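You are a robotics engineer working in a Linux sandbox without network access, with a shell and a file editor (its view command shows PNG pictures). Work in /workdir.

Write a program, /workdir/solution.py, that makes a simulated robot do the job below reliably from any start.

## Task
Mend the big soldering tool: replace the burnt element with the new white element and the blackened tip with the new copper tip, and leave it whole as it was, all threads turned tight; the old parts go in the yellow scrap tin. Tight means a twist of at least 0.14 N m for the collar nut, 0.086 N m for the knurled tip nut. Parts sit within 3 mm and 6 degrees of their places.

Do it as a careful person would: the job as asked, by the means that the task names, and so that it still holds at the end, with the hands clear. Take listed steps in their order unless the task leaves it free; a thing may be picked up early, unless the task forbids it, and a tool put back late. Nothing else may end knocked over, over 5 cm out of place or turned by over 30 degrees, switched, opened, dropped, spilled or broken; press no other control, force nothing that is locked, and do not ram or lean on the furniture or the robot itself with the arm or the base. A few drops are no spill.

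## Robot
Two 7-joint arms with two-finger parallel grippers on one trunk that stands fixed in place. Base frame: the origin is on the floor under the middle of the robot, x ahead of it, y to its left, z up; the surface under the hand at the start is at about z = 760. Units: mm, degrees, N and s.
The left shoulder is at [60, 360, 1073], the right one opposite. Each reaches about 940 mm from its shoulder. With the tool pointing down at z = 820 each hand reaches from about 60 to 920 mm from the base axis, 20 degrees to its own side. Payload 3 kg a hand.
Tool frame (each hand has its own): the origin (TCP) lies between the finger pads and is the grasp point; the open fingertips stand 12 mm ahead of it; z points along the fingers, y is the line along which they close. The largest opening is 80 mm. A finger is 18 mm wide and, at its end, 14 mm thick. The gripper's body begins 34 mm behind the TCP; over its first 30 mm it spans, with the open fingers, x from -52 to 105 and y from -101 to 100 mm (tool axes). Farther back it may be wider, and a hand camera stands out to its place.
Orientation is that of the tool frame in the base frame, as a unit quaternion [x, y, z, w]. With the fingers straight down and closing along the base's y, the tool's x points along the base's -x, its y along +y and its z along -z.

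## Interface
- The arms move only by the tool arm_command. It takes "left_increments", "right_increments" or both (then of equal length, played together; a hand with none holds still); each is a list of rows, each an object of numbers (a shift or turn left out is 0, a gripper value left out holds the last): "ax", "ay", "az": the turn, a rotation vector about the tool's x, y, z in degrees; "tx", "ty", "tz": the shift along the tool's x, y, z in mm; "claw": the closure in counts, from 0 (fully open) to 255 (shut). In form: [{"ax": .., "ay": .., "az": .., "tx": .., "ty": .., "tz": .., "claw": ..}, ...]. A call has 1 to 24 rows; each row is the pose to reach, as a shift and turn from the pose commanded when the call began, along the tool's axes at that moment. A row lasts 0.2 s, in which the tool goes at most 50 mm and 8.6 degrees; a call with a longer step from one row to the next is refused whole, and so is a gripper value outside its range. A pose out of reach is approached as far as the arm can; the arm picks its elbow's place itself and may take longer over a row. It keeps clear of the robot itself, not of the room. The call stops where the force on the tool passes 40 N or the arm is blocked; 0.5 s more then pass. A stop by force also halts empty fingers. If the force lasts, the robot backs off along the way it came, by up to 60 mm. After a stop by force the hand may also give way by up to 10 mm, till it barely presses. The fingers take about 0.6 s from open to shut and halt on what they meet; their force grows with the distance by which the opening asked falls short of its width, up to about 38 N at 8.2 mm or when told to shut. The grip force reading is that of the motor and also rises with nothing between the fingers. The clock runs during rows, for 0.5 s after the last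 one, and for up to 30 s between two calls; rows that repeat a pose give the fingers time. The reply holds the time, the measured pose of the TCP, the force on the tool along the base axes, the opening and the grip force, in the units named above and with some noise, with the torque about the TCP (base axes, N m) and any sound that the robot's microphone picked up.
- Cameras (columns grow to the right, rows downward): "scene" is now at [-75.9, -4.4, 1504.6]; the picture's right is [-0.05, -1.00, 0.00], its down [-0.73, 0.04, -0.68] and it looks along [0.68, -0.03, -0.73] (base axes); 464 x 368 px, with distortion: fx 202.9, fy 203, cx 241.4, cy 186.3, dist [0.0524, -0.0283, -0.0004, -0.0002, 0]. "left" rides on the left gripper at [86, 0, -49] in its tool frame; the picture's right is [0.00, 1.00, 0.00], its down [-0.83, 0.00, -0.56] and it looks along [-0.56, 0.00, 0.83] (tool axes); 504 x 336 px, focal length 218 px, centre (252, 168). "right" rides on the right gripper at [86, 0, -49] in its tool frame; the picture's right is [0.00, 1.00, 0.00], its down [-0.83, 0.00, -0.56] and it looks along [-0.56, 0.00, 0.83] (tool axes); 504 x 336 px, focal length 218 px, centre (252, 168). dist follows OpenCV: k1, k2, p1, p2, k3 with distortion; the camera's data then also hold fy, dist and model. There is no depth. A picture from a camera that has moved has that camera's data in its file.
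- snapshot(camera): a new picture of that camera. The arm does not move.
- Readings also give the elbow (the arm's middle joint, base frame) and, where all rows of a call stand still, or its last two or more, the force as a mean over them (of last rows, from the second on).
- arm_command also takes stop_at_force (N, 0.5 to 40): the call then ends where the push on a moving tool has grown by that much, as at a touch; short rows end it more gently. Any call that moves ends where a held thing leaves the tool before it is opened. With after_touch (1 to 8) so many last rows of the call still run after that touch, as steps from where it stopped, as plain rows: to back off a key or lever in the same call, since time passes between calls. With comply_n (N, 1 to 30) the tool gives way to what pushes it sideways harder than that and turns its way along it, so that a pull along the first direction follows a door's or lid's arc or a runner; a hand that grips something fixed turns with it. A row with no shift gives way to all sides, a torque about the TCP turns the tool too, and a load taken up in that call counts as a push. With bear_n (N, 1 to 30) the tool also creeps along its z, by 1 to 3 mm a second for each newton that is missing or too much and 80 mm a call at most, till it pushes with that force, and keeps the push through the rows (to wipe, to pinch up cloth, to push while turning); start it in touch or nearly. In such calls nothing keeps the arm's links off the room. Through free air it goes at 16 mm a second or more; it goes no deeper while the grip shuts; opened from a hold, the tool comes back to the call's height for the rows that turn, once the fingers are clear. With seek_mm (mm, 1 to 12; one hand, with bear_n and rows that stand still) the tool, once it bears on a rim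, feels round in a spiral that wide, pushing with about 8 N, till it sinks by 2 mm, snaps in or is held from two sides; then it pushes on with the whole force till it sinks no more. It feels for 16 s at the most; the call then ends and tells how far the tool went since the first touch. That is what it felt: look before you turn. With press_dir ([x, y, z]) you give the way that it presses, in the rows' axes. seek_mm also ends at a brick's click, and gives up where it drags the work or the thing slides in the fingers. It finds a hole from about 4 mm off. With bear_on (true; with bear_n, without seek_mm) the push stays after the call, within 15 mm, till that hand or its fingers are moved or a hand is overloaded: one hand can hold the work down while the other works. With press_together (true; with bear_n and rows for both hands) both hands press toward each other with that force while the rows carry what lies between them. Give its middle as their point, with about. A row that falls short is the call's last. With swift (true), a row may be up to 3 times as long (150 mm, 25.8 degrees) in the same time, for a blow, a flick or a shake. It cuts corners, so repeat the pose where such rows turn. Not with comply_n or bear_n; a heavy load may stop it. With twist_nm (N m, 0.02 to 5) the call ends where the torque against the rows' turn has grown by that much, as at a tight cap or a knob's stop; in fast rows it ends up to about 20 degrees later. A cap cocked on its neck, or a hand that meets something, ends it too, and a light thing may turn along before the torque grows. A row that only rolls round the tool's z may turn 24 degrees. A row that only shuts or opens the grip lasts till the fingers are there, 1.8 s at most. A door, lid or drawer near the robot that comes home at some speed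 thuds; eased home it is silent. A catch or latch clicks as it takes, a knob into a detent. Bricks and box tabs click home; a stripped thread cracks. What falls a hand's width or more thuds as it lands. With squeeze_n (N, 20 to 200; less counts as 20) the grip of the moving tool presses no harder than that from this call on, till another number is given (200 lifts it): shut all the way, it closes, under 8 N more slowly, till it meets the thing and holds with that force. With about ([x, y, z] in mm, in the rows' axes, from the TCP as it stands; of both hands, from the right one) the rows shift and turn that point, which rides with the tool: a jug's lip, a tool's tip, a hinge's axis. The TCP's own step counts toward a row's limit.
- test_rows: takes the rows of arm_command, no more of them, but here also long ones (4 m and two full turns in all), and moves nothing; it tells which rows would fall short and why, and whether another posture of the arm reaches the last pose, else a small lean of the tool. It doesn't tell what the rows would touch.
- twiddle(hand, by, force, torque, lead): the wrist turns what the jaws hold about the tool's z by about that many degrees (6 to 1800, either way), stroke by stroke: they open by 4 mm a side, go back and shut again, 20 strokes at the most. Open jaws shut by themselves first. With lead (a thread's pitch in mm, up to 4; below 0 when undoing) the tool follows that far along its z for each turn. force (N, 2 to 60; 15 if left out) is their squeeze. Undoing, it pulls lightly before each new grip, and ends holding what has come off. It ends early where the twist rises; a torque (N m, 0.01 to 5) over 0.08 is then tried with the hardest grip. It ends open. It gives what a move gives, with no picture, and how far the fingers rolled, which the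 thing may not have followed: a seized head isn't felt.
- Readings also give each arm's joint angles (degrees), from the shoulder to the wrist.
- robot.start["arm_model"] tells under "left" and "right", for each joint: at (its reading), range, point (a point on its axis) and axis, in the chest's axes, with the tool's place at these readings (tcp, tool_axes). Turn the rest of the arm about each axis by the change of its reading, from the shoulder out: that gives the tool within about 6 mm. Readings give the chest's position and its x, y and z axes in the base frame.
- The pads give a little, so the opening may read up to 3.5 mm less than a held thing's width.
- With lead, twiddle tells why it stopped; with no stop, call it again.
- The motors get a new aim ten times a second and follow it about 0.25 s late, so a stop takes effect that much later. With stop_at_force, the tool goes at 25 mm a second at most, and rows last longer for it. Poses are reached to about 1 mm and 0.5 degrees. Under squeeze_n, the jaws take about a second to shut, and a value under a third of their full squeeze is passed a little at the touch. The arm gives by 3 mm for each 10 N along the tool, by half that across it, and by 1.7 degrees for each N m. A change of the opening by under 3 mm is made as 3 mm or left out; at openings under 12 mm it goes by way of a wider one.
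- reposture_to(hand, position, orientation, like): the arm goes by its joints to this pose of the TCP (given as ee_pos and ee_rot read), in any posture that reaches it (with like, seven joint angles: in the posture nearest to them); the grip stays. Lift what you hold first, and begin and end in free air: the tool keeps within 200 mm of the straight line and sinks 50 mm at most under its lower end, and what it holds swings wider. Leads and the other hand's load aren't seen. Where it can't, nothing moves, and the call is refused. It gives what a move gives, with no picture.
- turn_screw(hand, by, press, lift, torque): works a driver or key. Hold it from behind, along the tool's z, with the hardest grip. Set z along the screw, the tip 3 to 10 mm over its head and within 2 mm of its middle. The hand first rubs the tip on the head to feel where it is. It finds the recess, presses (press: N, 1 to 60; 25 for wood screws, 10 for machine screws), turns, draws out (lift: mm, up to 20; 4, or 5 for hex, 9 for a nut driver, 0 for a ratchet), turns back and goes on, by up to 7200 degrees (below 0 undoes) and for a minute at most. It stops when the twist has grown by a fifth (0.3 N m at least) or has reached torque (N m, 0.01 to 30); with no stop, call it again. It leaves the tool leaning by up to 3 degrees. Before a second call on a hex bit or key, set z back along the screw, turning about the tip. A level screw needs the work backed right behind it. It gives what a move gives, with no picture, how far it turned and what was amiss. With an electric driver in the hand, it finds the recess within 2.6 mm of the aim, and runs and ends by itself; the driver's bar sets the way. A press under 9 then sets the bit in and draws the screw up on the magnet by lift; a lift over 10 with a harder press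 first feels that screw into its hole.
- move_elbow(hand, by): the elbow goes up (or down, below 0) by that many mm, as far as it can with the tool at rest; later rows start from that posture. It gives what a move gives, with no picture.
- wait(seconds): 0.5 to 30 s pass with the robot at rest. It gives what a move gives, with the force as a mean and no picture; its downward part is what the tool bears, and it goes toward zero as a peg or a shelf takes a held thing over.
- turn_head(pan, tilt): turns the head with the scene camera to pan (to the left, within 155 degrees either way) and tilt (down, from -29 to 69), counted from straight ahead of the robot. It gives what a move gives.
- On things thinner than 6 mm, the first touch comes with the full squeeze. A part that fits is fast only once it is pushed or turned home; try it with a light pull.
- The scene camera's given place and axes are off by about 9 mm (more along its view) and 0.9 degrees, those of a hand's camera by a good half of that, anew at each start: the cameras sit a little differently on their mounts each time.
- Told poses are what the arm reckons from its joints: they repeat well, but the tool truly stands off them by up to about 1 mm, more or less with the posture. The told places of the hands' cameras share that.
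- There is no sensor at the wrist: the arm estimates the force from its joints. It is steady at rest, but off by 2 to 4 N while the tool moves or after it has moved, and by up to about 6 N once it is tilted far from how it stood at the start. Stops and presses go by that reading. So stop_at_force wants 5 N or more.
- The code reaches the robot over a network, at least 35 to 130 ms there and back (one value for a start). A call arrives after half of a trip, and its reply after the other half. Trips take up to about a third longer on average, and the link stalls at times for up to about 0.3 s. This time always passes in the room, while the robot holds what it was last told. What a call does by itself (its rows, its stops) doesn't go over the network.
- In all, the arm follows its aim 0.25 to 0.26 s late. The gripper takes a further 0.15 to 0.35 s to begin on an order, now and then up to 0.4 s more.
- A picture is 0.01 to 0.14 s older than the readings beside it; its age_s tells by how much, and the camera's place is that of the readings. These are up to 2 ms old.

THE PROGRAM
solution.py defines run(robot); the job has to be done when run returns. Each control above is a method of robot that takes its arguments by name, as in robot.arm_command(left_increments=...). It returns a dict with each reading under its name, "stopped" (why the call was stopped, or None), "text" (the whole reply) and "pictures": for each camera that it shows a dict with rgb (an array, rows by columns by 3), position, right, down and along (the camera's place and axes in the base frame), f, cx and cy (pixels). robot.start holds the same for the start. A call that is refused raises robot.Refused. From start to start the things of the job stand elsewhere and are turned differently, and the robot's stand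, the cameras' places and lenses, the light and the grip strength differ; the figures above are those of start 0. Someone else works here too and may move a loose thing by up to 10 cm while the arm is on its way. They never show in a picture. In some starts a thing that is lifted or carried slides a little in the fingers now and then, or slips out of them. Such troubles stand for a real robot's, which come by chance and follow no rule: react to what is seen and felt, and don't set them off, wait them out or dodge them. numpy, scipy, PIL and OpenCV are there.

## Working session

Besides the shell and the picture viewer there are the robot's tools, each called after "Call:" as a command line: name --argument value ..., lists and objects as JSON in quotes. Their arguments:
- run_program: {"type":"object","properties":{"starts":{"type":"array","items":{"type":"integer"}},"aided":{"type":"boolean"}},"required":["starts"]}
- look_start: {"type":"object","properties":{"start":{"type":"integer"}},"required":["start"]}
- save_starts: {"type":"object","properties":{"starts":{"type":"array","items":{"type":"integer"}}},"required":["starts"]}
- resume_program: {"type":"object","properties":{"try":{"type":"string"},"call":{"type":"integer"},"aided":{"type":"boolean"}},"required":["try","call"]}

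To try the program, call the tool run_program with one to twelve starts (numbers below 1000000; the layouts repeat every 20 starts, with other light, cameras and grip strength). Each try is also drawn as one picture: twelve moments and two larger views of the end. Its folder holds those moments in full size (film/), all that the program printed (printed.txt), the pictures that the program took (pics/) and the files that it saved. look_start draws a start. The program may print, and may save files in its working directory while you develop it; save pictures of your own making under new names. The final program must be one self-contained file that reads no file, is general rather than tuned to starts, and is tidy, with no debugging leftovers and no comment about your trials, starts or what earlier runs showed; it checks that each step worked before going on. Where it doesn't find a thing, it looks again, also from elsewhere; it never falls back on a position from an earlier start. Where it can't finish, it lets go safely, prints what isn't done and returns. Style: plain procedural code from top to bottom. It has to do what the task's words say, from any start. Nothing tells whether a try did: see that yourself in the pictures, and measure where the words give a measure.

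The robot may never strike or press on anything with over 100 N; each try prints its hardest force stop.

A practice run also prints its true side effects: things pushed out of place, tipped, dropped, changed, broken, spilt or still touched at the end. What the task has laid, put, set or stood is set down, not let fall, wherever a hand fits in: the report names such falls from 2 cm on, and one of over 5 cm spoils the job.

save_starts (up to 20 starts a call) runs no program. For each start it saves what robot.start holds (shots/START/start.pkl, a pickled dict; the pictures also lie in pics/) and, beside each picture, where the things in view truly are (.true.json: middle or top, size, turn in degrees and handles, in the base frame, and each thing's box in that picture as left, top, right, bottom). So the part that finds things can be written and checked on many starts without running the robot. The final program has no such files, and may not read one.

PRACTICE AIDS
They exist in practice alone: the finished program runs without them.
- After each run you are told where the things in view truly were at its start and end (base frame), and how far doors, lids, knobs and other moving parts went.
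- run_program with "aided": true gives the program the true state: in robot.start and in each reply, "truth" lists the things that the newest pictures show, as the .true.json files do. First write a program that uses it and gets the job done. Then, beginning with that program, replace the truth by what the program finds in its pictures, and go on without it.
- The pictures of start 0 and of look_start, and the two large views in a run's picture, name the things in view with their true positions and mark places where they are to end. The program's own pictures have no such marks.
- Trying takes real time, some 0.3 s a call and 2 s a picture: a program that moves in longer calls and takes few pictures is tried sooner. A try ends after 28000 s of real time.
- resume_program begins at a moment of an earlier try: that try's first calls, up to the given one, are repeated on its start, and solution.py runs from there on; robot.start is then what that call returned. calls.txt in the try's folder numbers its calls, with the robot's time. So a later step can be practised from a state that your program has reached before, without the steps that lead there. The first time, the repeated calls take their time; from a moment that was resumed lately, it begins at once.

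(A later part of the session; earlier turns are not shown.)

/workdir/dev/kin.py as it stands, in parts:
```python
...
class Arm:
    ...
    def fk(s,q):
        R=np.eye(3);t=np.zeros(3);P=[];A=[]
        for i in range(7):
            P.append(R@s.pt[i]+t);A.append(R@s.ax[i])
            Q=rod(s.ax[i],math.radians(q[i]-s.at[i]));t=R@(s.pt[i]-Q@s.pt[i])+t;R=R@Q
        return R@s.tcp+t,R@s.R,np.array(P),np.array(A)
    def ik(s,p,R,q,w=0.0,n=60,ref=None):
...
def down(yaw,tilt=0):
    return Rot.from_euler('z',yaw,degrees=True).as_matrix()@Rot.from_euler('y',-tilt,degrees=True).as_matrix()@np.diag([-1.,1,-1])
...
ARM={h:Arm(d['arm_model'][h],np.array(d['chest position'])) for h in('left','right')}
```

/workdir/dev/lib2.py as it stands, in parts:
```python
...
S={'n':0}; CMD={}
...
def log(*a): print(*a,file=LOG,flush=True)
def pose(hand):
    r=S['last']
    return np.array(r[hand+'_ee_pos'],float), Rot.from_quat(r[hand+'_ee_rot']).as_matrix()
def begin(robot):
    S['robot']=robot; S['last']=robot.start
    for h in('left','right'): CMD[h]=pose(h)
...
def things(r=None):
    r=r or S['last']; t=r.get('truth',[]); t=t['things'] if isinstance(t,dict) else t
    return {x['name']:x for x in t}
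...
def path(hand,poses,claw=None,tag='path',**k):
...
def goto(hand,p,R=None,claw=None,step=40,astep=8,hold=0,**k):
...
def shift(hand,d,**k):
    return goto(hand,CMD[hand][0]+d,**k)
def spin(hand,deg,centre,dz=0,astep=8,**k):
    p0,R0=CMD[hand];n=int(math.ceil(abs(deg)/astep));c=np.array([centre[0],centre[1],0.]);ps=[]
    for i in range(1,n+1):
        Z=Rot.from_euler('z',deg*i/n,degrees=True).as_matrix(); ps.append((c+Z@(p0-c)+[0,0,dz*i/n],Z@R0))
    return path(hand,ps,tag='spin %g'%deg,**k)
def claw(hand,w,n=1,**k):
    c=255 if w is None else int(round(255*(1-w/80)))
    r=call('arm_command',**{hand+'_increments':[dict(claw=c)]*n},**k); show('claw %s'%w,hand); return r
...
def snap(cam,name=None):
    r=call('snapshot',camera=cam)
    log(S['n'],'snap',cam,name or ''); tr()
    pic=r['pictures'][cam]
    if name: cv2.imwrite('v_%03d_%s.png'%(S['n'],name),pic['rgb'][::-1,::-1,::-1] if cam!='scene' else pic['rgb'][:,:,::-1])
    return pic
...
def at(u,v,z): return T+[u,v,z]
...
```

```bash
cd /workdir; cat > dev/k2.py <<'EOF'
import sys; sys.path.insert(0,'dev')
from kin import *
A=ARM['right']
for T,u in (((450,-50),0),((450,-150),0),((636,-141),-45),((530,-35),-45),((530,-177),-45),((495,-71),-45)):
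    phi=math.degrees(math.atan2(T[1]+360,T[0]-60))
    print(T,u,'phi',round(phi))
    for sgn in (1,-1):
        q=A.at.copy()
        p=np.array([*T,950.]); y0=phi+sgn*90
        for y in np.linspace(0,y0,6): q,e=A.ik(p,down(y),q,w=.1,ref=A.at)
        for t in (15,30,45): q,e=A.ik(p,down(y0,t),q,w=.1,ref=A.at)
        p[2]=880; q0,e=A.ik(p,down(y0,45),q,w=.1,ref=A.at)
        for d in (-20,20):
            q=q0.copy()
            for k in range(0 if d<0 else 1,4):
                y=y0+d*k
                q,e=A.ik(p,down(y,45),q,w=.0)
                print('   yaw %4d rel phi %4d wrist rel u %4d'%(y,y-phi,(y+180-u+180)%360-180),q,'%.3f'%e,A.fk(q)[2][3])
EOF
python3 dev/k2.py | head -64; cat shots/2/pics/000_right.json
```

```text
(450, -50) 0 phi 38
   yaw  128 rel phi   90 wrist rel u  -51 [  -9.1   20.9   36.   130.5   41.8   51.7 -134.4] 0.000 [ 240.9 -339.7 1344.1]
   yaw  108 rel phi   70 wrist rel u  -71 [ -11.    16.3   39.9  138.    61.5   39.5 -133.8] 0.000 [ 216.7 -336.4 1358.5]
   yaw   88 rel phi   50 wrist rel u  -91 [ -11.3   13.5   44.9  141.9   86.5   27.4 -137.4] 0.000 [ 199.6 -328.5 1366.5]
   yaw   68 rel phi   30 wrist rel u -111 [  -8.4   13.5   46.6  140.4  120.4   16.2 -151.1] 0.000 [ 196.3 -319.5 1367. ]
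   yaw  148 rel phi  110 wrist rel u  -31 [  -6.6   26.6   34.5  121.4   25.8   63.8 -137.6] 0.000 [ 266.5 -336.9 1324.9]
   yaw  168 rel phi  130 wrist rel u  -11 [  -3.1   32.2   34.2  112.1   12.4   75.3 -143.1] 0.000 [ 288.3 -325.7 1304.1]
   yaw  188 rel phi  150 wrist rel u    8 [   1.2   36.8   34.7  104.3    0.3   85.2 -150.8] 0.000 [ 302.5 -307.7 1285.5]
   yaw  -51 rel phi  -90 wrist rel u  128 [112.5  35.  -62.3 132.5 -19.2  43.1 119. ] 0.000 [  46.3 -135.6 1309.9]
   yaw  -71 rel phi -110 wrist rel u  108 [110.2  44.  -62.4 122.5  -0.3  59.  119. ] 0.000 [  43.5 -102.7 1273.5]
   yaw  -91 rel phi -130 wrist rel u   88 [108.4  57.8 -67.8 111.7  19.   77.  119. ] 0.000 [  42.9  -66.4 1215. ]
   yaw -111 rel phi -150 wrist rel u   68 [105.5  77.8 -79.5 101.2  40.5  99.9 119. ] 0.000 [  54.7  -37.6 1125.2]
   yaw  -31 rel phi  -70 wrist rel u  148 [116.4  31.4 -67.9 140.9 -38.1  26.4 119. ] 0.001 [  43.5 -154.9 1326.5]
   yaw  -11 rel phi  -50 wrist rel u  168 [120.7  38.6 -77.4 146.2 -53.8   3.3 119. ] 0.000 [  21.7 -137.3 1308.7]
   yaw    8 rel phi  -30 wrist rel u -171 [119.7  63.  -83.5 148.8 -53.2 -33.  113.3] 0.000 [ -10.3  -71.  1208. ]
(450, -150) 0 phi 28
   yaw  118 rel phi   90 wrist rel u  -61 [  -2.8   11.1   17.5  139.5   51.2   55.8 -143.2] 0.000 [ 199.3 -341.8 1367.8]
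   yaw   98 rel phi   70 wrist rel u  -81 [  -2.5    6.5   19.3  146.6   70.1   45.7 -141.2] 0.000 [ 174.1 -337.5 1378.1]
   yaw   78 rel phi   50 wrist rel u -101 [  -0.5    3.1   22.1  151.1   93.3   35.3 -141.9] 0.000 [ 154.  -329.7 1384.2]
   yaw   58 rel phi   29 wrist rel u -121 [   2.3    2.2   24.9  151.4  122.1   24.7 -148.4] 0.000 [ 145.4 -321.8 1385.8]
   yaw  138 rel phi  110 wrist rel u  -41 [  -2.1   16.2   17.4  131.4   35.5   65.3 -147.1] 0.000 [ 224.7 -341.2 1354.4]
   yaw  158 rel phi  130 wrist rel u  -21 [  -0.1   21.    18.1  123.5   22.    73.9 -152.7] 0.000 [ 246.4 -334.6 1339.9]
   yaw  178 rel phi  150 wrist rel u   -1 [   2.7   24.8   19.5  117.2    9.7   81.  -159.9] 0.000 [ 261.5 -322.8 1327.3]
   yaw  -61 rel phi  -90 wrist rel u  118 [116.4  34.4 -72.3 143.  -16.4  40.1 119. ] 0.000 [  42.  -146.5 1319.4]
   yaw  -81 rel phi -110 wrist rel u   98 [111.4  42.3 -69.4 133.5   1.7  55.8 119. ] 0.000 [  46.4 -113.8 1287.2]
   yaw -101 rel phi -130 wrist rel u   78 [107.6  54.8 -71.7 123.7  19.5  73.1 119. ] 0.000 [  52.1  -75.9 1233.9]
   yaw -121 rel phi -150 wrist rel u   58 [103.8  72.7 -79.  114.5  38.   94.3 119. ] 0.000 [  65.9  -43.  1151.7]
   yaw  -41 rel phi  -70 wrist rel u  138 [ 80.1   7.9 -40.4 146.9 -67.9  43.2 119. ] 0.368 [ 131.  -265.2 1377.3]
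   yaw  -21 rel phi  -50 wrist rel u  158 [ 75.7   3.8 -40.8 151.1 -92.8  34.  119. ] 0.399 [ 132.9 -292.5 1384. ]
   yaw   -1 rel phi  -30 wrist rel u  178 [  46.9    2.   -17.6  151.5 -121.9   24.9  119. ] 0.505 [ 139.5 -311.4 1385.9]
(636, -141) -45 phi 21
   yaw  110 rel phi   90 wrist rel u  -24 [ -29.6   42.7   45.4  107.4   19.4   51.3 -114.9] 0.000 [ 312.5 -436.  1265.7]
   yaw   90 rel phi   70 wrist rel u  -44 [ -33.4   38.7   49.5  118.2   31.6   32.2 -110. ] 0.000 [ 294.5 -439.2 1286. ]
   yaw   70 rel phi   50 wrist rel u  -64 [ -35.9   38.6   56.1  125.2   45.6   11.6 -107.3] 0.000 [ 289.2 -441.2 1291. ]
   yaw   50 rel phi   30 wrist rel u  -84 [ -39.1   49.    67.5  126.9   57.1  -15.4 -107.7] 0.000 [ 309.4 -464.4 1256.2]
   yaw  130 rel phi  110 wrist rel u   -4 [ -24.8   48.9   43.5   94.2    8.4   69.6 -121.5] 0.000 [ 335.8 -424.5 1235.6]
   yaw  150 rel phi  130 wrist rel u   15 [ -18.2   55.6   42.6   79.5   -1.7   87.  -130.4] 0.000 [ 357.8 -398.8 1201.4]
   yaw  170 rel phi  150 wrist rel u   35 [ -10.1   61.7   42.    65.   -11.9  102.6 -142.5] 0.000 [ 372.4 -359.6 1168.5]
   yaw  -69 rel phi  -90 wrist rel u  155 [ 65.5  39.4 -38.8 107.  -26.1  53.  119. ] 0.000 [ 210.8 -153.4 1276.1]
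   yaw  -89 rel phi -110 wrist rel u  135 [ 69.4  51.2 -47.5  94.2  -4.4  69.3 119. ] 0.000 [ 216.  -118.2 1227.6]
   yaw -109 rel phi -130 wrist rel u  115 [ 70.8  68.8 -63.   78.8  21.   89.9 119. ] 0.000 [ 230.7  -93.1 1152.6]
   yaw -129 rel phi -150 wrist rel u   95 [ 63.8  97.2 -98.9  60.5  63.2 122.3 119. ] 0.033 [ 272.5 -113.3 1046. ]
   yaw  -49 rel phi  -70 wrist rel u  175 [ 63.   32.5 -36.7 116.8 -45.3  37.4 118.3] 0.000 [ 206.5 -181.3 1303.8]
   yaw  -29 rel phi  -50 wrist rel u -164 [ 64.9  30.9 -43.  122.7 -63.9  19.3 118.7] 0.000 [ 201.9 -189.9 1313. ]
   yaw   -9 rel phi  -30 wrist rel u -144 [   9.7   23.4   11.2  122.2 -106.7   24.5  119. ] 0.134 [ 254.2 -310.6 1330.9]
(530, -35) -45 phi 35
   yaw  124 rel phi   90 wrist rel u  -10 [ -27.5   42.1   55.   117.9   14.4   46.7 -113.2] 0.000 [ 310.4 -414.3 1275.6]
   yaw  104 rel phi   70 wrist rel u  -30 [ -32.1   39.4   59.8  128.    25.8   27.4 -107.9] 0.000 [ 295.  -423.  1290.9]
   yaw   84 rel phi   50 wrist rel u  -50 [ -34.5   41.1   66.2  135.    37.8    5.7 -103.7] 0.000 [ 294.7 -429.6 1289.2]
   yaw   64 rel phi   30 wrist rel u  -70 [-33.9  50.7  72.9 137.6  46.3 -20.5 -99.5] 0.000 [ 319.9 -439.7 1254. ]
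   yaw  144 rel phi  110 wrist rel u    9 [ -21.8   47.    52.1  106.     4.    64.8 -119.8] 0.000 [ 331.1 -397.9 1251.2]
   yaw  164 rel phi  130 wrist rel u   29 [ -14.8   52.3   50.7   93.7   -5.5   81.4 -128.4] 0.000 [ 349.2 -370.4 1224.6]
   yaw  184 rel phi  150 wrist rel u   49 [  -7.3   56.8   49.9   82.6  -15.    95.7 -139.4] 0.000 [ 359.3 -334.5 1201.4]
   yaw  -55 rel phi  -90 wrist rel u  169 [ 90.4  37.1 -48.1 117.4 -23.2  48.6 119. ] 0.000 [ 119.7 -124.9 1291.7]
   yaw  -75 rel phi -110 wrist rel u  149 [ 91.9  47.8 -53.2 106.   -2.8  64.7 119. ] 0.000 [ 117.2  -90.5 1248.4]
   yaw  -95 rel phi -130 wrist rel u  129 [ 92.5  63.6 -64.1  93.1  19.5  84.  119. ] 0.000 [ 121.3  -57.9 1181.1]
   yaw -115 rel phi -150 wrist rel u  109 [ 89.2  88.1 -85.9  79.3  49.1 111.3 119. ] 0.003 [ 146.9  -45.1 1077.7]
   yaw  -35 rel phi  -70 wrist rel u -170 [ 90.4  31.  -49.1 126.4 -42.8  32.8 119. ] 0.000 [ 121.  -150.3 1315.8]
   yaw  -15 rel phi  -50 wrist rel u -150 [ 96.3  33.5 -60.1 132.  -59.2  12.  119. ] 0.000 [ 108.1 -144.5 1313.7]
   yaw    4 rel phi  -30 wrist rel u -130 [104.5  58.5 -77.9 133.5 -61.9 -25.7 119. ] 0.000 [  68.4  -70.1 1223.2]
(530, -177) -45 phi 21
   yaw  111 rel phi   90 wrist rel u  -23 [ -14.2   19.6   23.8  128.8   46.1   54.7 -136.8] 0.000 [ 239.8 -370.9 1345.4]
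   yaw   91 rel phi   70 wrist rel u  -43 [ -14.8   14.9   26.5  136.5   64.6   42.6 -135.1] 0.000 [ 217.1 -363.4 1359.2]
   yaw   71 rel phi   50 wrist rel u  -63 [ -14.    12.    30.1  140.8   88.    30.5 -137. ] 0.000 [ 201.5 -352.4 1367.2]
{"position": [507.9, -282.1, 1181.8], "right": [-0.001, 1.0, -0.0013], "down": [0.8264, 0.0016, 0.563], "along": [0.563, -0.0004, -0.8264], "f": 218.2, "cx": 252.0, "cy": 168.0, "age_s": 0.085}Exception ignored on flushing sys.stdout:
BrokenPipeError: [Errno 32] Broken pipe
```

```bash
mkdir -p /workdir/src; cd /workdir; cat > dev/aided1.py <<'EOF'
# aided whole run, for statistics on troubles
import time
B={}
def at(u,v,z): 
    a=math.radians(B['u']); return np.array([B['T'][0]+u*math.cos(a)-v*math.sin(a),B['T'][1]+u*math.sin(a)+v*math.cos(a),z])
def rebase():
    CMD[H]=pose(H)
def xyz(p,z): return np.array([p[0],p[1],z],float)
def where(name):
    t=things()
    if name not in t: snap('right'); t=things()
    if name not in t: snap('scene'); t=things()
    return t.get(name)
def inhand(name,tag):
    x=things().get(name)
    if x is None: log('   INHAND',name,tag,'not seen'); return
    p,R=pose(H); d=R.T@(np.array(x['centre'])-p)
    log('   INHAND',name.replace(' ','_'),tag,d,'tilt',x['tilt'],'w',S['last']['right_gripper_width'])
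def lost(r): return r['stopped'] and 'force' not in r['stopped']
def grab(name,p,z,w,top,psi=None):
    R=down(B['u']+35 if psi is None else psi)
    goto(H,xyz(p,top),R,claw=int(255*(1-w/80)))
    goto(H,xyz(p,z+25),step=25); snap('right')
    x=where(name)
    if x is not None and np.hypot(*(np.array(x['centre'][:2])-p[:2]))>2.5:
        log('   MOVED',name,p,x); 
        p=np.array(x['centre']); goto(H,xyz(p,top)); goto(H,xyz(p,z+25),step=25)
    rebase()
    goto(H,xyz(p,z),R,step=8,stop_at_force=8)
    claw(H,None,squeeze_n=200)
    inhand(name,'grip')
    return p
def lift(name,top):
    r=goto(H,xyz(CMD[H][0],top),step=25)
    snap('right'); inhand(name,'lift')
    return S['last']['right_gripper_width']>3 and not r['stopped']
def pick(name,p,z,w,top):
    for k in range(3):
        p=grab(name,p,z,w,top)
        if lift(name,top): return
        log('   SLIP',name,where(name)); snap('right','slip'); snap('scene','slip')
        x=where(name)
        if x is None or x['tilt']>10: raise SystemError('fell')
        p=np.array(x['centre'])
    raise SystemError('slips')
def carry(name,p,R=None):
    r=goto(H,p,R); inhand(name,'carry')
    if r['stopped'] or S['last']['right_gripper_width']<3:
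        log('   SLIP on the way',name,where(name)); snap('right','slip'); snap('scene','slip'); raise SystemError('lost')
def put(name,p,z,w,top,pre=14,force=5,push=None,R=None):
    carry(name,xyz(p,top),R); R=CMD[H][1]
    carry(name,xyz(p,z+pre)); snap('right'); rebase()
    r=goto(H,xyz(p,z+4),R,step=2,stop_at_force=force+1)
    if not r['stopped']: r=goto(H,xyz(p,z-4),step=1,stop_at_force=force)
    if push: goto(H,xyz(p,z-7),step=.6,stop_at_force=push)
    inhand(name,'down'); log('   PUT',name,'dz %.1f'%(pose(H)[0][2]-z))
    if pose(H)[0][2]-z>3: snap('right','stuck'); raise SystemError('stuck')
    if w:
        claw(H,w); goto(H,xyz(p,top))
def scrap(name,length,z):
    carry(name,at(-60,40,1020)); snap('right')
    t=where('yellow scrap tin'); c=np.array(t['centre'][:2]); y=t['yaw']
    ys=[(a-B['u']+180)%360-180 for a in (y,y+180)]
    y=B['u']+min(ys,key=lambda a:abs(a-50))
    tilt=30; R=down(y,-tilt); ax=R[:,2]
    foot=xyz(c+ax[:2]/np.linalg.norm(ax[:2])*25,765)
    p=foot-ax*length
    carry(name,xyz(p,1000),R); carry(name,xyz(p,900)); snap('right'); log('   TIN',where('yellow scrap tin'))
    goto(H,p+[0,0,12],step=5,stop_at_force=6)
    goto(H,p-[0,0,8],step=1,stop_at_force=5)
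    claw(H,30); goto(H,CMD[H][0]-ax*20+[0,0,30]); goto(H,xyz(p,1020)); snap('right','tin'); goto(H,xyz(p,1020),down(B['u']+35))
def run(robot):
    begin(robot); t0=time.time()
    try: job()
    except SystemError as e: log('FAIL',e); print('FAIL',e)
    log('real',time.time()-t0)
def job():
    goto('left',[400,400,1200])
    c=where('collar nut'); B['T']=T=np.array(c['centre'][:2]); B['u']=u=c['yaw']+90
    phi=math.degrees(math.atan2(T[1]+360,T[0]-60))
    goto(H,at(0,0,1100),down(u+35)); goto(H,at(0,0,1040),claw=150); snap('right','survey')
    for y in (phi+170,phi+80,phi-10):
        goto(H,at(0,0,1010),down(y),astep=8.5); snap('right')
    y0=phi-10
    goto(H,at(0,0,975)); rebase(); goto(H,at(0,0,948.5),down(y0),step=8,stop_at_force=8)
    z=948.5
    for i in range(16):
        claw(H,None,squeeze_n=200)
        spin(H,180,T,astep=20,bear_n=25 if i in(0,10,12,14) else 10)
        claw(H,32); z=min(z+.5,952.5)
        goto(H,at(0,0,z),down(y0+180)); spin(H,-180,T,astep=22.5)
        if i>=8:
            claw(H,None); r=shift(H,[0,0,6],step=1,stop_at_force=8)
            if not r['stopped']: break
            claw(H,32); goto(H,at(0,0,z))
    log('   NUT strokes',i+1)
    P={'knurled tip nut':at(-60,-130,0),'tip sleeve':at(-25,-110,0),'steel barrel':at(45,-140,0),'ceramic spacer':at(-85,-70,0)}
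    R35=down(u+35)
    n='knurled tip nut'
    if not lift(n,1015): pick(n,T,952.5,32,1015)
    put(n,P[n],780.6,34,1015,R=R35)
    n='tip sleeve'; pick(n,T,956,26,1015); put(n,P[n],776,26,1015)
    n='blackened tip'; pick(n,T,958,24,1020); scrap(n,36,0)
    lo=phi+58; hi=min(lo+90,u+180+25)
    def side(yaw,z,back=3): 
        return xyz(T-back*np.array([math.cos(math.radians(yaw)),math.sin(math.radians(yaw))]),z),down(yaw,45)
    def enter(yaw,z):
        p,R=side(yaw,z); q=p-R[:,2]*70
        goto(H,at(0,0,1030),down(yaw)); goto(H,xyz(q,1010),R,claw=70); goto(H,q); snap('right','side'); goto(H,p-R[:,2]*20); rebase(); goto(H,p,R,step=5,stop_at_force=10)
        log('   J',S['last']['right_joint angles'])
    def leave():
        claw(H,58); p,R=CMD[H]; q=p-R[:,2]*70; goto(H,q); goto(H,xyz(q,1010)); goto(H,at(0,0,1030),R35)
    enter(lo,878); turned=0
    for i in range(40):
        claw(H,None); spin(H,hi-lo,T,dz=(hi-lo)/180 if turned<1260 else 0); turned+=hi-lo
        if i<2: log('   J',S['last']['right_joint angles'])
        if turned>1260:
            r=shift(H,[0,0,4],step=1,stop_at_force=8)
            if not r['stopped']: shift(H,[0,0,-4],step=1,stop_at_force=6); break
            shift(H,[0,0,-2])
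        claw(H,54); z=min(885,878+turned/180); goto(H,*side(hi,z)); spin(H,lo-hi,T)
    log('   COLLAR turned',turned); leave()
    n='steel barrel'; pick(n,T,934,30,1015); put(n,P[n],818,30,1015)
    n='ceramic spacer'; pick(n,T,883.5,44,960); put(n,P[n],783.5,44,960)
    n='burnt element'; pick(n,T,905,26,980); scrap(n,55,0)
    n='white element'; goto(H,at(30,100,1000),R35); snap('right'); pick(n,np.array(where(n)['centre']),815,26,960); put(n,T,905,26,960,pre=16,push=20)
    n='ceramic spacer'; pick(n,P[n],783.5,44,960); put(n,T,883.5,44,960,pre=60)
    n='steel barrel'; pick(n,P[n],818,30,1015); put(n,T,934,30,1015,pre=70)
    enter(hi,885); turned=0
    for i in range(40):
        claw(H,None); r=spin(H,lo-hi,T,dz=(lo-hi)/180 if turned<1260 else 0,twist_nm=.45,astep=6); turned+=hi-lo
        if r['stopped']: break
        claw(H,54); z=max(878,885-turned/180); goto(H,*side(lo,z)); spin(H,hi-lo,T)
    log('   COLLAR turned',turned); leave()
    n='copper tip'; goto(H,at(30,140,1000),R35); snap('right'); pick(n,np.array(where(n)['centre']),797,26,1000); put(n,T,958,24,1020,pre=26)
    n='tip sleeve'; pick(n,P[n],776,28,1015); put(n,T,956,26,1015,pre=30)
    n='knurled tip nut'; pick(n,P[n],780.6,38,1015); put(n,T,952.5,None,1015,pre=40,R=down(y0+180))
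    z=952.5
    for i in range(12):
        claw(H,None)
        spin(H,-180,T,astep=20,bear_n=8 if i<10 else 16)
        claw(H,32); z=max(z-.5,948.5)
        goto(H,at(0,0,z),down(y0)); spin(H,180,T,astep=22.5)
    goto(H,at(0,0,1040)); snap('right','end')
EOF
cat dev/lib2.py | sed '/^T=np.array/,$d' > dev/lib3.py; echo "H='right'" >> dev/lib3.py; cat dev/lib3.py dev/aided1.py > solution.py
```

```text
(no output)
```

Call:
run_program --starts '[3,8]' --aided true

```text
start 3: the program ran to its end; ended at 11 s after 5 calls; force stops 0; side effects: none; picture: runs/019_start3/film.png
truly, at the start (base frame, mm): steel barrel middle [636.0, -141.0, 907.0], turned -135.0 degrees; vented heat shield middle [636.0, -141.0, 894.0], turned -135.0 degrees; copper tip middle [757.0, -64.0, 790.0], turned 45.0 degrees; tip sleeve middle [636.0, -141.0, 949.0], turned -135.0 degrees; white element middle [728.0, -92.0, 793.0], turned 45.0 degrees; collar nut middle [636.0, -141.0, 867.0], turned -135.0 degrees; knurled tip nut middle [636.0, -141.0, 936.0], turned -135.0 degrees; blackened tip middle [636.0, -141.0, 951.0], turned -135.0 degrees; scrap top [701.0, 20.0, 764.0], turned -135.0 degrees; yellow scrap tin middle [701.0, 20.0, 771.0], turned -135.0 degrees; soldering tool leaflet middle [761.0, -305.0, 888.0], turned -135.0 degrees; dispenser cold tap lever middle [973.0, -89.0, 1021.0], turned to -0.0 degrees (shut 0.0, open 25.0)
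truly, at the end (base frame, mm): steel barrel middle [636.0, -141.0, 907.0], turned -135.0 degrees; vented heat shield middle [636.0, -141.0, 894.0], turned -135.0 degrees; copper tip middle [757.0, -64.0, 790.0], turned 45.0 degrees; tip sleeve middle [636.0, -141.0, 949.0], turned -135.0 degrees; white element middle [728.0, -92.0, 793.0], turned 45.0 degrees; collar nut middle [636.0, -141.0, 867.0], turned -135.0 degrees; knurled tip nut middle [636.0, -141.0, 936.0], turned -135.0 degrees; blackened tip middle [636.0, -141.0, 951.0], turned -135.0 degrees; scrap top [701.0, 20.0, 764.0], turned -135.0 degrees; soldering tool leaflet middle [761.0, -305.0, 888.0], turned -135.0 degrees; yellow scrap tin middle [701.0, 20.0, 771.0], turned -135.0 degrees; dispenser hot tap lever middle [1051.0, -11.0, 1021.0], turned to -0.0 degrees (shut 0.0, open 25.0)
truly, parts that move: dispenser cold tap lever turns from 0 (shut) to 25 (open) degrees: -0 at the start, -0 to -0 on the way, -0 at the end; dispenser hot tap lever turns from 0 (shut) to 25 (open) degrees: -0 at the start, -0 to -0 on the way, -0 at the end
FAIL fault

start 8: the program ran to its end; ended at 661 s after 409 calls; force stops 0; side effects: bi nut is still touched; picture: runs/019_start8/film.png
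truly, at the start (base frame, mm): steel barrel middle [450.0, -150.0, 907.0], turned -90.0 degrees; vented heat shield middle [450.0, -150.0, 894.0], turned -90.0 degrees; copper tip middle [480.0, -10.0, 790.0], turned 90.0 degrees; tip sleeve middle [450.0, -150.0, 949.0], turned -90.0 degrees; white element middle [480.0, -50.0, 793.0], turned 90.0 degrees; collar nut middle [450.0, -150.0, 867.0], turned -90.0 degrees; knurled tip nut middle [450.0, -150.0, 936.0], turned -90.0 degrees; blackened tip middle [450.0, -150.0, 951.0], turned -90.0 degrees; scrap top [421.0, 60.0, 764.0], turned 89.0 degrees; dispenser cold tap lever middle [651.0, 125.0, 1021.0], turned to -0.0 degrees (shut 0.0, open 25.0); dispenser hot tap lever middle [651.0, 235.0, 1021.0], turned to -0.0 degrees (shut 0.0, open 25.0); white water dispenser middle [768.0, 180.0, 1056.0], turned 90.0 degrees; soldering tool leaflet middle [654.0, -177.0, 888.0], turned -90.0 degrees; yellow scrap tin middle [421.0, 60.0, 771.0], turned 89.0 degrees
truly, at the end (base frame, mm): steel barrel middle [450.0, -150.0, 907.0], turned -60.0 degrees; vented heat shield middle [450.0, -150.0, 894.0], turned -72.0 degrees; copper tip middle [450.0, -150.0, 951.0], turned 90.0 degrees; tip sleeve middle [450.0, -151.0, 949.0], turned 69.0 degrees; white element middle [450.0, -150.0, 883.0], turned 90.0 degrees; collar nut middle [450.0, -150.0, 867.0], turned -18.0 degrees; knurled tip nut middle [450.0, -150.0, 953.0], turned -90.0 degrees; burnt element middle [425.0, 79.0, 770.0], turned -5.0 degrees; blackened tip middle [402.0, 77.0, 769.0], turned -2.0 degrees; scrap top [421.0, 60.0, 764.0], turned 89.0 degrees; soldering tool leaflet middle [654.0, -177.0, 888.0], turned -90.0 degrees; yellow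 scrap tin middle [421.0, 60.0, 771.0], turned 89.0 degrees; dispenser cold tap lever middle [651.0, 125.0, 1021.0], turned to -0.0 degrees (shut 0.0, open 25.0); dispenser hot tap lever middle [651.0, 235.0, 1021.0], turned to -0.0 degrees (shut 0.0, open 25.0)
truly, parts that move: dispenser cold tap lever turns from 0 (shut) to 25 (open) degrees: -0 at the start, -0 to -0 on the way, -0 at the end; dispenser hot tap lever turns from 0 (shut) to 25 (open) degrees: -0 at the start, -0 to -0 on the way, -0 at the end
FAIL stuck
```

```bash
cd /workdir; for d in $(ls -d runs/* | tail -2); do echo $d; grep -h "INHAND\|PUT\|SLIP\|MOVED\|NUT\|COLLAR\|FAIL\|real\| J \|TIN" $d/log.txt | cut -c1-170; done
```

```text
runs/019_start3
FAIL fault
real 7.283977031707764
runs/019_start8
   NUT strokes 9
   INHAND knurled_tip_nut lift [-1.3  0.   6.2] tilt 1 w 19.5
   INHAND knurled_tip_nut carry [-2.2  0.6  6.4] tilt 1 w 19.5
   INHAND knurled_tip_nut carry [-2.3 -0.   5.9] tilt 1 w 19.5
   INHAND knurled_tip_nut down [-1.2  0.1  6.1] tilt 1 w 19.5
   PUT knurled tip nut dz -3.5
   INHAND tip_sleeve grip [1.6 0.4 6.9] tilt 0 w 10.9
   INHAND tip_sleeve lift [1.6 0.6 7.5] tilt 0 w 10.9
   INHAND tip_sleeve carry [1.6 0.4 7.3] tilt 0 w 10.9
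   INHAND tip_sleeve carry [2.1 0.  7.5] tilt 0 w 10.9
   INHAND tip_sleeve down [2.  0.1 7.2] tilt 0 w 10.9
   PUT tip sleeve dz 0.2
   INHAND blackened_tip grip [1.  0.3 7.3] tilt 0 w 8.3
   INHAND blackened_tip lift [1.1 0.2 7.7] tilt 0 w 8.3
   INHAND blackened_tip carry [ 0.4 -0.1  7. ] tilt 0 w 8.3
   INHAND blackened_tip carry [ 0.8 -0.5  7.2] tilt 30 w 8.3
   INHAND blackened_tip carry [0.2 0.2 7. ] tilt 30 w 8.3
   TIN {'name': 'yellow scrap tin', 'centre': [421.0, 60.0, 771.0], 'size': [120.0, 75.0, 22.0], 'yaw': 89.0, 'tilt': 0, 'foot_top_z': [760.0, 782.0]}
   J [35.1, 4.2, -16.1, 149.8, 84.8, 42.0, -142.0]
   J [34.3, 24.4, -14.3, 116.4, 21.7, 83.7, -168.5]
   J [32.6, 24.2, -12.4, 116.4, 21.0, 83.6, -167.8]
   COLLAR turned 1350.0
   INHAND steel_barrel grip [-0.3 -0.2 26.5] tilt 0 w 13.4
   INHAND steel_barrel lift [ 0.2 -0.8 26.9] tilt 0 w 13.4
   INHAND steel_barrel carry [ 0.4  0.1 26.9] tilt 0 w 13.4
   INHAND steel_barrel carry [-0.1 -0.6 27. ] tilt 0 w 13.4
   INHAND steel_barrel down [ 0.2 -0.6 27. ] tilt 0 w 13.4
   PUT steel barrel dz 0.0
   INHAND ceramic_spacer grip [-0.8  0.3 15.4] tilt 0 w 27.8
   INHAND ceramic_spacer lift [-0.7  0.6 15.4] tilt 0 w 27.7
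   INHAND ceramic_spacer carry [-0.4 -0.3 15.3] tilt 0 w 27.7
   INHAND ceramic_spacer carry [-0.6 -0.2 15.5] tilt 0 w 27.7
   INHAND ceramic_spacer down [-1.3  0.3 15.3] tilt 0 w 27.7
   PUT ceramic spacer dz -0.2
   INHAND burnt_element grip [ 0.6 -0.1 21.9] tilt 0 w 8.3
   INHAND burnt_element lift [ 1.  -0.5 21.9] tilt 0 w 8.3
   INHAND burnt_element carry [ 0.6  0.2 22.4] tilt 0 w 8.3
   INHAND burnt_element carry [ 0.8 -0.2 21.8] tilt 30 w 8.3
   INHAND burnt_element carry [ 0.7  0.4 22.7] tilt 30 w 8.3
   TIN {'name': 'yellow scrap tin', 'centre': [421.0, 60.0, 771.0], 'size': [120.0, 75.0, 22.0], 'yaw': 89.0, 'tilt': 0, 'foot_top_z': [760.0, 782.0]}
   INHAND white_element grip [-0.4  0.6 21.3] tilt 0 w 8.3
   INHAND white_element lift [ 0.1  0.  20.7] tilt 0 w 8.3
   INHAND white_element carry [-0.5  0.3 20.5] tilt 0 w 8.3
   INHAND white_element carry [-0.8 -0.2 20.7] tilt 0 w 8.3
   INHAND white_element down [-0.  -0.2 21.5] tilt 0 w 8.3
   PUT white element dz -0.5
   INHAND ceramic_spacer grip [-1.3 -0.2 15.8] tilt 0 w 27.7
   INHAND ceramic_spacer lift [-1.2 -0.3 15.4] tilt 0 w 27.7
   INHAND ceramic_spacer carry [-0.9  0.2 15.8] tilt 0 w 27.7
   INHAND ceramic_spacer carry [-1.1  0.2 16.2] tilt 0 w 27.5
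   INHAND ceramic_spacer down [-0.5  0.  15.8] tilt 1 w 27.5
   PUT ceramic spacer dz 0.3
   INHAND steel_barrel grip [ 0.3 -0.7 27.3] tilt 0 w 13.3
   INHAND steel_barrel lift [ 0.8  0.1 26.6] tilt 1 w 13.3
   INHAND steel_barrel carry [ 0.   0.4 27. ] tilt 0 w 13.3
   INHAND steel_barrel carry [ 0.7 -0.1 26.9] tilt 0 w 13.3
   INHAND steel_barrel down [ 0.6 -0.1 27.2] tilt 1 w 13.3
   PUT steel barrel dz 0.2
   J [25.9, 23.4, -5.5, 116.4, 18.8, 83.6, -165.8]
   COLLAR turned 1350.0
   INHAND copper_tip grip [ 0.5 -0.3  6.5] tilt 0 w 8.3
   INHAND copper_tip lift [0.1 0.1 6.1] tilt 0 w 8.3
   INHAND copper_tip carry [ 0.4 -0.5  6.8] tilt 0 w 8.3
   INHAND copper_tip carry [ 1.1 -0.1  6.4] tilt 0 w 8.3
   INHAND copper_tip down [0.4 0.5 6.4] tilt 0 w 8.3
   PUT copper tip dz -0.6
   INHAND tip_sleeve grip [1.4 0.3 7.3] tilt 0 w 10.9
   INHAND tip_sleeve lift [1.7 0.3 7.7] tilt 0 w 10.9
   INHAND tip_sleeve carry [1.1 0.2 7. ] tilt 0 w 10.9
   INHAND tip_sleeve carry [ 1.3 -0.2  7.4] tilt 0 w 10.9
   INHAND tip_sleeve down [2.  0.1 6.8] tilt 0 w 10.9
   PUT tip sleeve dz -0.2
   MOVED knurled tip nut [ 390. -280.    0.] {'name': 'knurled tip nut', 'centre': [393.0, -279.0, 768.0], 'size': [21.0, 20.0, 17.0], 'yaw': 107.0, 'tilt': 0, 'foot_top_
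   INHAND knurled_tip_nut grip [-0.2  0.2 11.3] tilt 2 w 19.5
   INHAND knurled_tip_nut lift [ 0.3 -0.2 11.8] tilt 2 w 19.5
   INHAND knurled_tip_nut carry [-0.5 -0.4 11.6] tilt 2 w 19.5
   INHAND knurled_tip_nut carry [-0.3 -0.5 11.8] tilt 2 w 19.5
   INHAND knurled_tip_nut down [-0.1  0.4 11. ] tilt 2 w 19.5
   PUT knurled tip nut dz 11.5
FAIL stuck
real 734.2264800071716
```

```bash
cd /workdir; cat runs/019_start3/log.txt | cut -c1-330; grep -n "spin 180\|knurled\|heard" runs/019_start8/log.txt | head -70 | cut -c1-220; tail -22 runs/019_start8/log.txt | cut -c1-250
```

```text
1 goto p 400.1,400.1,1199.7 e 0.1,0.1,-0.3 er -0.2,-0.1,0 F -0.4,-0.6,0.5 M 0.37,-0.01,0.18 w 80.0 g 0.1
      T steel_barrel:636,-141,876-938/-135/0 vented_heat_shield:636,-141,878-910/-135/0 copper_tip:757,-64,761-819/45/0 tip_sleeve:636,-141,940-958/-135/0 white_element:728,-92,760-826/45/0 collar_nut:636,-141,851-883/-135/0 knurled_tip_nut:636,-141,928-945/-135/0 blackened_tip:636,-141,922-980/-135/0
2 goto p 636.1,-140.2,1100 e 0.1,0.8,0 er 0,0.2,-0.2 F -0.8,-1.5,0 M 0.02,0.06,0.06 w 80.0 g 0.0
      T yellow_scrap_tin:701,20,760-782/-135/0
3 goto p 635.6,-141.1,1040.2 e -0.4,-0.1,0.2 er 0,0,-0.2 F 0.8,-0.9,0 M 0.16,0.29,0.04 w 32.9 g 0.0
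4 snap right survey
5 goto p 635.7,-142,1014.7 e -0.3,-1,4.7 er 0,0,29.7 F 0.7,-1,1.2 M 0.24,0.24,-0.06 w 32.9 g 0.0
     | right hand out of reach, approached as far as the arm can: row 16 (row 16: joint 7 at its end (1 is at the shoulder); short by 1.0 mm and 5.0 degrees)
FAIL fault
real 7.283977031707764
2:      T steel_barrel:450,-150,876-938/-90/0 vented_heat_shield:450,-150,878-910/-90/0 copper_tip:480,-10,761-819/90/0 tip_sleeve:450,-150,940-958/-90/0 white_element:480,-50,760-826/90/0 collar_nut:450,-150,851-883/-90
16:14 spin 180 p 451.5,-148.8,948.6 e 0,0,0 er 0,0,0 F -4,-3.8,25.7 M 0.15,0.12,-0.04 w 19.4 g 35.7
17:     | heard: pop
18:      T steel_barrel:451,-149,876-938/-81/0 vented_heat_shield:451,-150,878-910/-82/0 tip_sleeve:451,-149,940-958/-81/0 knurled_tip_nut:451,-149,928-945/90/0 blackened_tip:451,-149,922-980/-81/0
23:      T steel_barrel:451,-150,876-938/-85/0 vented_heat_shield:450,-150,878-910/-85/0 tip_sleeve:451,-150,940-958/102/1 knurled_tip_nut:451,-150,928-945/86/0 blackened_tip:450,-151,922-980/99/1
25:      T knurled_tip_nut:451,-150,928-945/89/0
26:19 spin 180 p 449.7,-150.4,946.1 e 0,0,0 er 0,0,0 F 2,1.5,9.3 M 0.28,-0.05,0.1 w 19.5 g 36.1
27:      T steel_barrel:449,-151,876-938/-77/0 vented_heat_shield:449,-150,878-910/-78/0 tip_sleeve:449,-151,940-958/177/0 knurled_tip_nut:449,-151,929-946/-91/0 blackened_tip:449,-151,922-980/174/0
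29:      T steel_barrel:450,-151,876-938/-77/0 vented_heat_shield:450,-150,878-910/-78/0 tip_sleeve:450,-151,940-958/177/0 knurled_tip_nut:450,-151,929-946/-91/0 blackened_tip:450,-151,922-980/174/0
35:24 spin 180 p 450.2,-150.3,946.4 e 0,0,0 er 0,0,0 F -0.1,0.3,9.8 M 0.31,0.04,-0.1 w 19.5 g 36.6
36:      T steel_barrel:449,-150,876-938/-72/1 vented_heat_shield:450,-150,878-910/-73/1 tip_sleeve:448,-151,940-958/106/1 knurled_tip_nut:449,-151,929-947/89/1 blackened_tip:449,-151,922-980/103/1
38:      T steel_barrel:450,-150,876-938/-72/0 vented_heat_shield:450,-150,878-910/-74/0 tip_sleeve:450,-150,940-958/106/0 knurled_tip_nut:450,-150,929-946/89/0 blackened_tip:450,-151,922-980/103/0
40:      T tip_sleeve:449,-150,940-958/107/1 knurled_tip_nut:449,-150,929-946/89/0 blackened_tip:449,-151,922-980/104/1
42:      T steel_barrel:450,-150,876-938/-73/0 tip_sleeve:449,-150,940-958/14/0 knurled_tip_nut:450,-150,929-946/89/0 blackened_tip:450,-151,922-980/8/0
44:      T steel_barrel:450,-150,876-938/-73/1 vented_heat_shield:450,-150,878-910/-74/1 tip_sleeve:450,-150,940-958/15/1 knurled_tip_nut:450,-150,929-946/89/1 blackened_tip:450,-150,922-980/9/1
45:29 spin 180 p 450.3,-149.7,946.4 e 0,0,0 er 0,0,0 F 1.3,-0.2,9.1 M 0.32,-0.01,0 w 19.5 g 36.0
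46:      T steel_barrel:449,-150,876-938/-67/1 vented_heat_shield:450,-150,878-910/-68/1 tip_sleeve:448,-151,940-958/32/1 knurled_tip_nut:449,-150,930-947/-90/1 blackened_tip:448,-151,922-980/26/1
48:      T steel_barrel:450,-149,876-938/-67/0 vented_heat_shield:450,-150,878-910/-68/0 tip_sleeve:450,-150,940-958/32/0 knurled_tip_nut:450,-149,930-947/-91/0 blackened_tip:450,-150,922-980/26/0
52:      T steel_barrel:450,-150,876-938/-67/0 knurled_tip_nut:450,-150,930-947/-90/0
53:34 spin 180 p 450.3,-149.2,946.6 e 0,0,0 er 0,0,0 F 2.9,0,10.2 M 0.35,0.04,-0.01 w 19.5 g 36.4
54:      T steel_barrel:449,-150,876-939/-66/2 vented_heat_shield:449,-150,878-910/-68/1 tip_sleeve:447,-150,940-958/33/2 knurled_tip_nut:448,-150,930-948/90/2 blackened_tip:448,-150,922-980/27/2
56:      T steel_barrel:450,-149,876-938/-66/0 vented_heat_shield:450,-150,878-910/-68/0 tip_sleeve:450,-149,940-958/33/0 knurled_tip_nut:450,-149,930-947/90/0 blackened_tip:450,-150,922-980/27/0
58:      T steel_barrel:450,-150,876-938/-66/0 tip_sleeve:450,-149,940-958/33/1 knurled_tip_nut:450,-150,930-947/90/0 blackened_tip:450,-150,922-980/27/1
60:      T steel_barrel:450,-149,876-938/-66/0 tip_sleeve:450,-149,940-958/8/0 knurled_tip_nut:450,-149,930-947/90/0 blackened_tip:451,-150,922-980/1/0
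62:      T steel_barrel:450,-150,876-938/-66/1 vented_heat_shield:450,-150,878-910/-68/1 tip_sleeve:451,-150,940-958/7/0 knurled_tip_nut:451,-151,930-947/90/1 blackened_tip:450,-150,922-980/2/0
63:39 spin 180 p 450.2,-150.1,946.3 e 0,0,0 er 0,0,0 F 4.3,2.7,9.4 M 0.1,-0.05,-0.02 w 19.5 g 36.0
64:      T steel_barrel:448,-150,876-939/-63/2 vented_heat_shield:449,-150,878-911/-65/1 tip_sleeve:447,-151,940-958/51/2 knurled_tip_nut:447,-151,930-948/-90/2 blackened_tip:447,-151,922-980/45/2
66:      T steel_barrel:449,-150,876-938/-63/0 vented_heat_shield:450,-150,878-910/-65/0 tip_sleeve:450,-149,940-958/51/0 knurled_tip_nut:449,-150,931-948/-90/0 blackened_tip:449,-149,922-980/45/0
70:      T steel_barrel:450,-150,876-938/-63/1 vented_heat_shield:450,-150,878-910/-64/1 tip_sleeve:450,-151,940-958/51/1 knurled_tip_nut:450,-151,931-948/-90/1 blackened_tip:450,-151,922-980/46/1
71:44 spin 180 p 449.8,-149.9,946.3 e 0,0,0 er 0,0,0 F 1.1,-0.2,11.6 M 0.44,-0.02,-0.13 w 19.5 g 36.2
72:      T steel_barrel:448,-150,876-938/-62/2 vented_heat_shield:449,-150,878-910/-64/1 tip_sleeve:447,-151,940-958/51/2 knurled_tip_nut:448,-151,931-949/90/2 blackened_tip:447,-151,922-980/47/2
74:      T steel_barrel:449,-150,876-938/-62/0 vented_heat_shield:450,-150,878-910/-64/0 tip_sleeve:449,-150,940-958/51/0 knurled_tip_nut:449,-150,931-948/90/0 blackened_tip:449,-150,922-980/47/0
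78:      T steel_barrel:450,-151,876-938/-62/1 vented_heat_shield:450,-150,878-910/-64/1 tip_sleeve:450,-152,940-958/54/1 knurled_tip_nut:450,-151,931-949/90/1 blackened_tip:450,-152,922-980/47/1
79:49 spin 180 p 450,-149.6,946.2 e 0,0,0 er 0,0,0 F 2.1,-0.9,11.2 M 0.3,0.08,-0.11 w 19.5 g 36.2
80:      T steel_barrel:449,-150,876-938/-59/1 vented_heat_shield:449,-150,878-910/-61/1 tip_sleeve:448,-151,940-958/57/1 knurled_tip_nut:448,-150,931-949/-90/1 blackened_tip:448,-151,922-980/51/1
82:      T steel_barrel:449,-150,876-938/-59/0 vented_heat_shield:449,-150,878-910/-61/0 tip_sleeve:449,-150,940-958/58/0 knurled_tip_nut:449,-150,932-949/-90/0 blackened_tip:449,-150,922-980/51/0
86:      T steel_barrel:450,-151,876-938/-59/1 vented_heat_shield:450,-150,878-910/-61/1 tip_sleeve:450,-151,940-958/64/1 knurled_tip_nut:450,-151,932-949/-90/1 blackened_tip:450,-152,922-980/55/1
87:54 spin 180 p 450,-150.3,946.8 e 0,0,0 er 0,0,0 F 1.9,-0.3,9.9 M 0.36,0.04,-0.04 w 19.5 g 36.0
88:      T steel_barrel:449,-150,876-938/-58/1 vented_heat_shield:449,-150,878-910/-60/1 tip_sleeve:448,-151,940-958/66/1 knurled_tip_nut:448,-151,932-949/90/1 blackened_tip:448,-151,922-980/56/1
90:      T steel_barrel:449,-150,876-938/-58/0 vented_heat_shield:450,-150,878-910/-60/0 tip_sleeve:449,-150,940-958/66/0 knurled_tip_nut:449,-150,932-949/90/0 blackened_tip:450,-150,922-980/56/0
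94:      T tip_sleeve:450,-151,940-958/68/0 knurled_tip_nut:449,-151,932-949/91/1 blackened_tip:450,-151,922-980/56/0
96:      T tip_sleeve:449,-151,940-958/68/0 knurled_tip_nut:449,-151,938-955/91/1
99:      T tip_sleeve:450,-151,940-958/71/0 knurled_tip_nut:449,-151,994-1011/91/1 blackened_tip:449,-151,922-980/56/0
101:   INHAND knurled_tip_nut lift [-1.3  0.   6.2] tilt 1 w 19.5
103:      T knurled_tip_nut:389,-280,995-1013/107/1
104:   INHAND knurled_tip_nut carry [-2.2  0.6  6.4] tilt 1 w 19.5
106:      T knurled_tip_nut:387,-281,775-792/107/1
107:   INHAND knurled_tip_nut carry [-2.3 -0.   5.9] tilt 1 w 19.5
110:      T knurled_tip_nut:392,-278,769-787/107/1
112:      T knurled_tip_nut:392,-279,762-780/107/1
113:   INHAND knurled_tip_nut down [-1.2  0.1  6.1] tilt 1 w 19.5
114:   PUT knurled tip nut dz -3.5
116:      T knurled_tip_nut:393,-279,760-777/107/0
414:     | heard: snap
643:   MOVED knurled tip nut [ 390. -280.    0.] {'name': 'knurled tip nut', 'centre': [393.0, -279.0, 768.0], 'size': [21.0, 20.0, 17.0], 'yaw': 107.0, 'tilt': 0, 'foot_top_z': [760.0, 777.0]}
648:      T knurled_tip_nut:393,-279,760-778/107/2
649:   INHAND knurled_tip_nut grip [-0.2  0.2 11.3] tilt 2 w 19.5
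651:      T knurled_tip_nut:393,-280,994-1012/107/2
653:   INHAND knurled_tip_nut lift [ 0.3 -0.2 11.8] tilt 2 w 19.5
655:      T knurled_tip_nut:450,-151,995-1013/-89/2
656:   INHAND knurled_tip_nut carry [-0.5 -0.4 11.6] tilt 2 w 19.5
658:      T knurled_tip_nut:450,-151,972-990/-90/2
659:   INHAND knurled_tip_nut carry [-0.3 -0.5 11.8] tilt 2 w 19.5
663:      T knurled_tip_nut:450,-150,944-962/-90/2
664:   INHAND knurled_tip_nut down [-0.1  0.4 11. ] tilt 2 w 19.5
665:   PUT knurled tip nut dz 11.5
402 claw None p 393,-279.2,780.3 e 0,-0.2,-0.3 er -0.1,0.2,0 F -1,-0.8,0.5 M 0.36,0.02,-0.09 w 19.5 g 36.1
      T knurled_tip_nut:393,-279,760-778/107/2
   INHAND knurled_tip_nut grip [-0.2  0.2 11.3] tilt 2 w 19.5
403 goto p 393.1,-279.7,1014.8 e 0.1,-0.7,-0.2 er 0.1,0,0 F -0.6,-0.3,-2.1 M 0.22,0.03,-0.04 w 19.5 g 35.9
      T knurled_tip_nut:393,-280,994-1012/107/2
404 snap right 
   INHAND knurled_tip_nut lift [ 0.3 -0.2 11.8] tilt 2 w 19.5
405 goto p 450.6,-151.2,1015.6 e 0.6,-1.2,0.6 er -0,-0,0 F -1.5,-1.5,-0.6 M 0.33,-0.07,-0.22 w 19.5 g 35.7
      T knurled_tip_nut:450,-151,995-1013/-89/2
   INHAND knurled_tip_nut carry [-0.5 -0.4 11.6] tilt 2 w 19.5
406 goto p 450.4,-151.4,992.8 e 0.4,-1.4,0.3 er 0,-0.1,-0.1 F -1.2,-1.2,0.2 M 0.45,-0.01,-0.05 w 19.5 g 36.2
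      T knurled_tip_nut:450,-151,972-990/-90/2
   INHAND knurled_tip_nut carry [-0.3 -0.5 11.8] tilt 2 w 19.5
407 snap right 
408 goto p 450,-149.6,964 e -0.1,0.7,0 er -0,0.1,-0 F -1,-1,1.3 M 0.31,0.01,-0.1 w 19.5 g 36.5
     | stopped in row 18 (right hand): the force on the tool changed by as much as was asked; the commanded pose now lies on the row's line, as far along as the tool got
      T knurled_tip_nut:450,-150,944-962/-90/2
   INHAND knurled_tip_nut down [-0.1  0.4 11. ] tilt 2 w 19.5
   PUT knurled tip nut dz 11.5
409 snap right stuck
FAIL stuck
real 734.2264800071716
```

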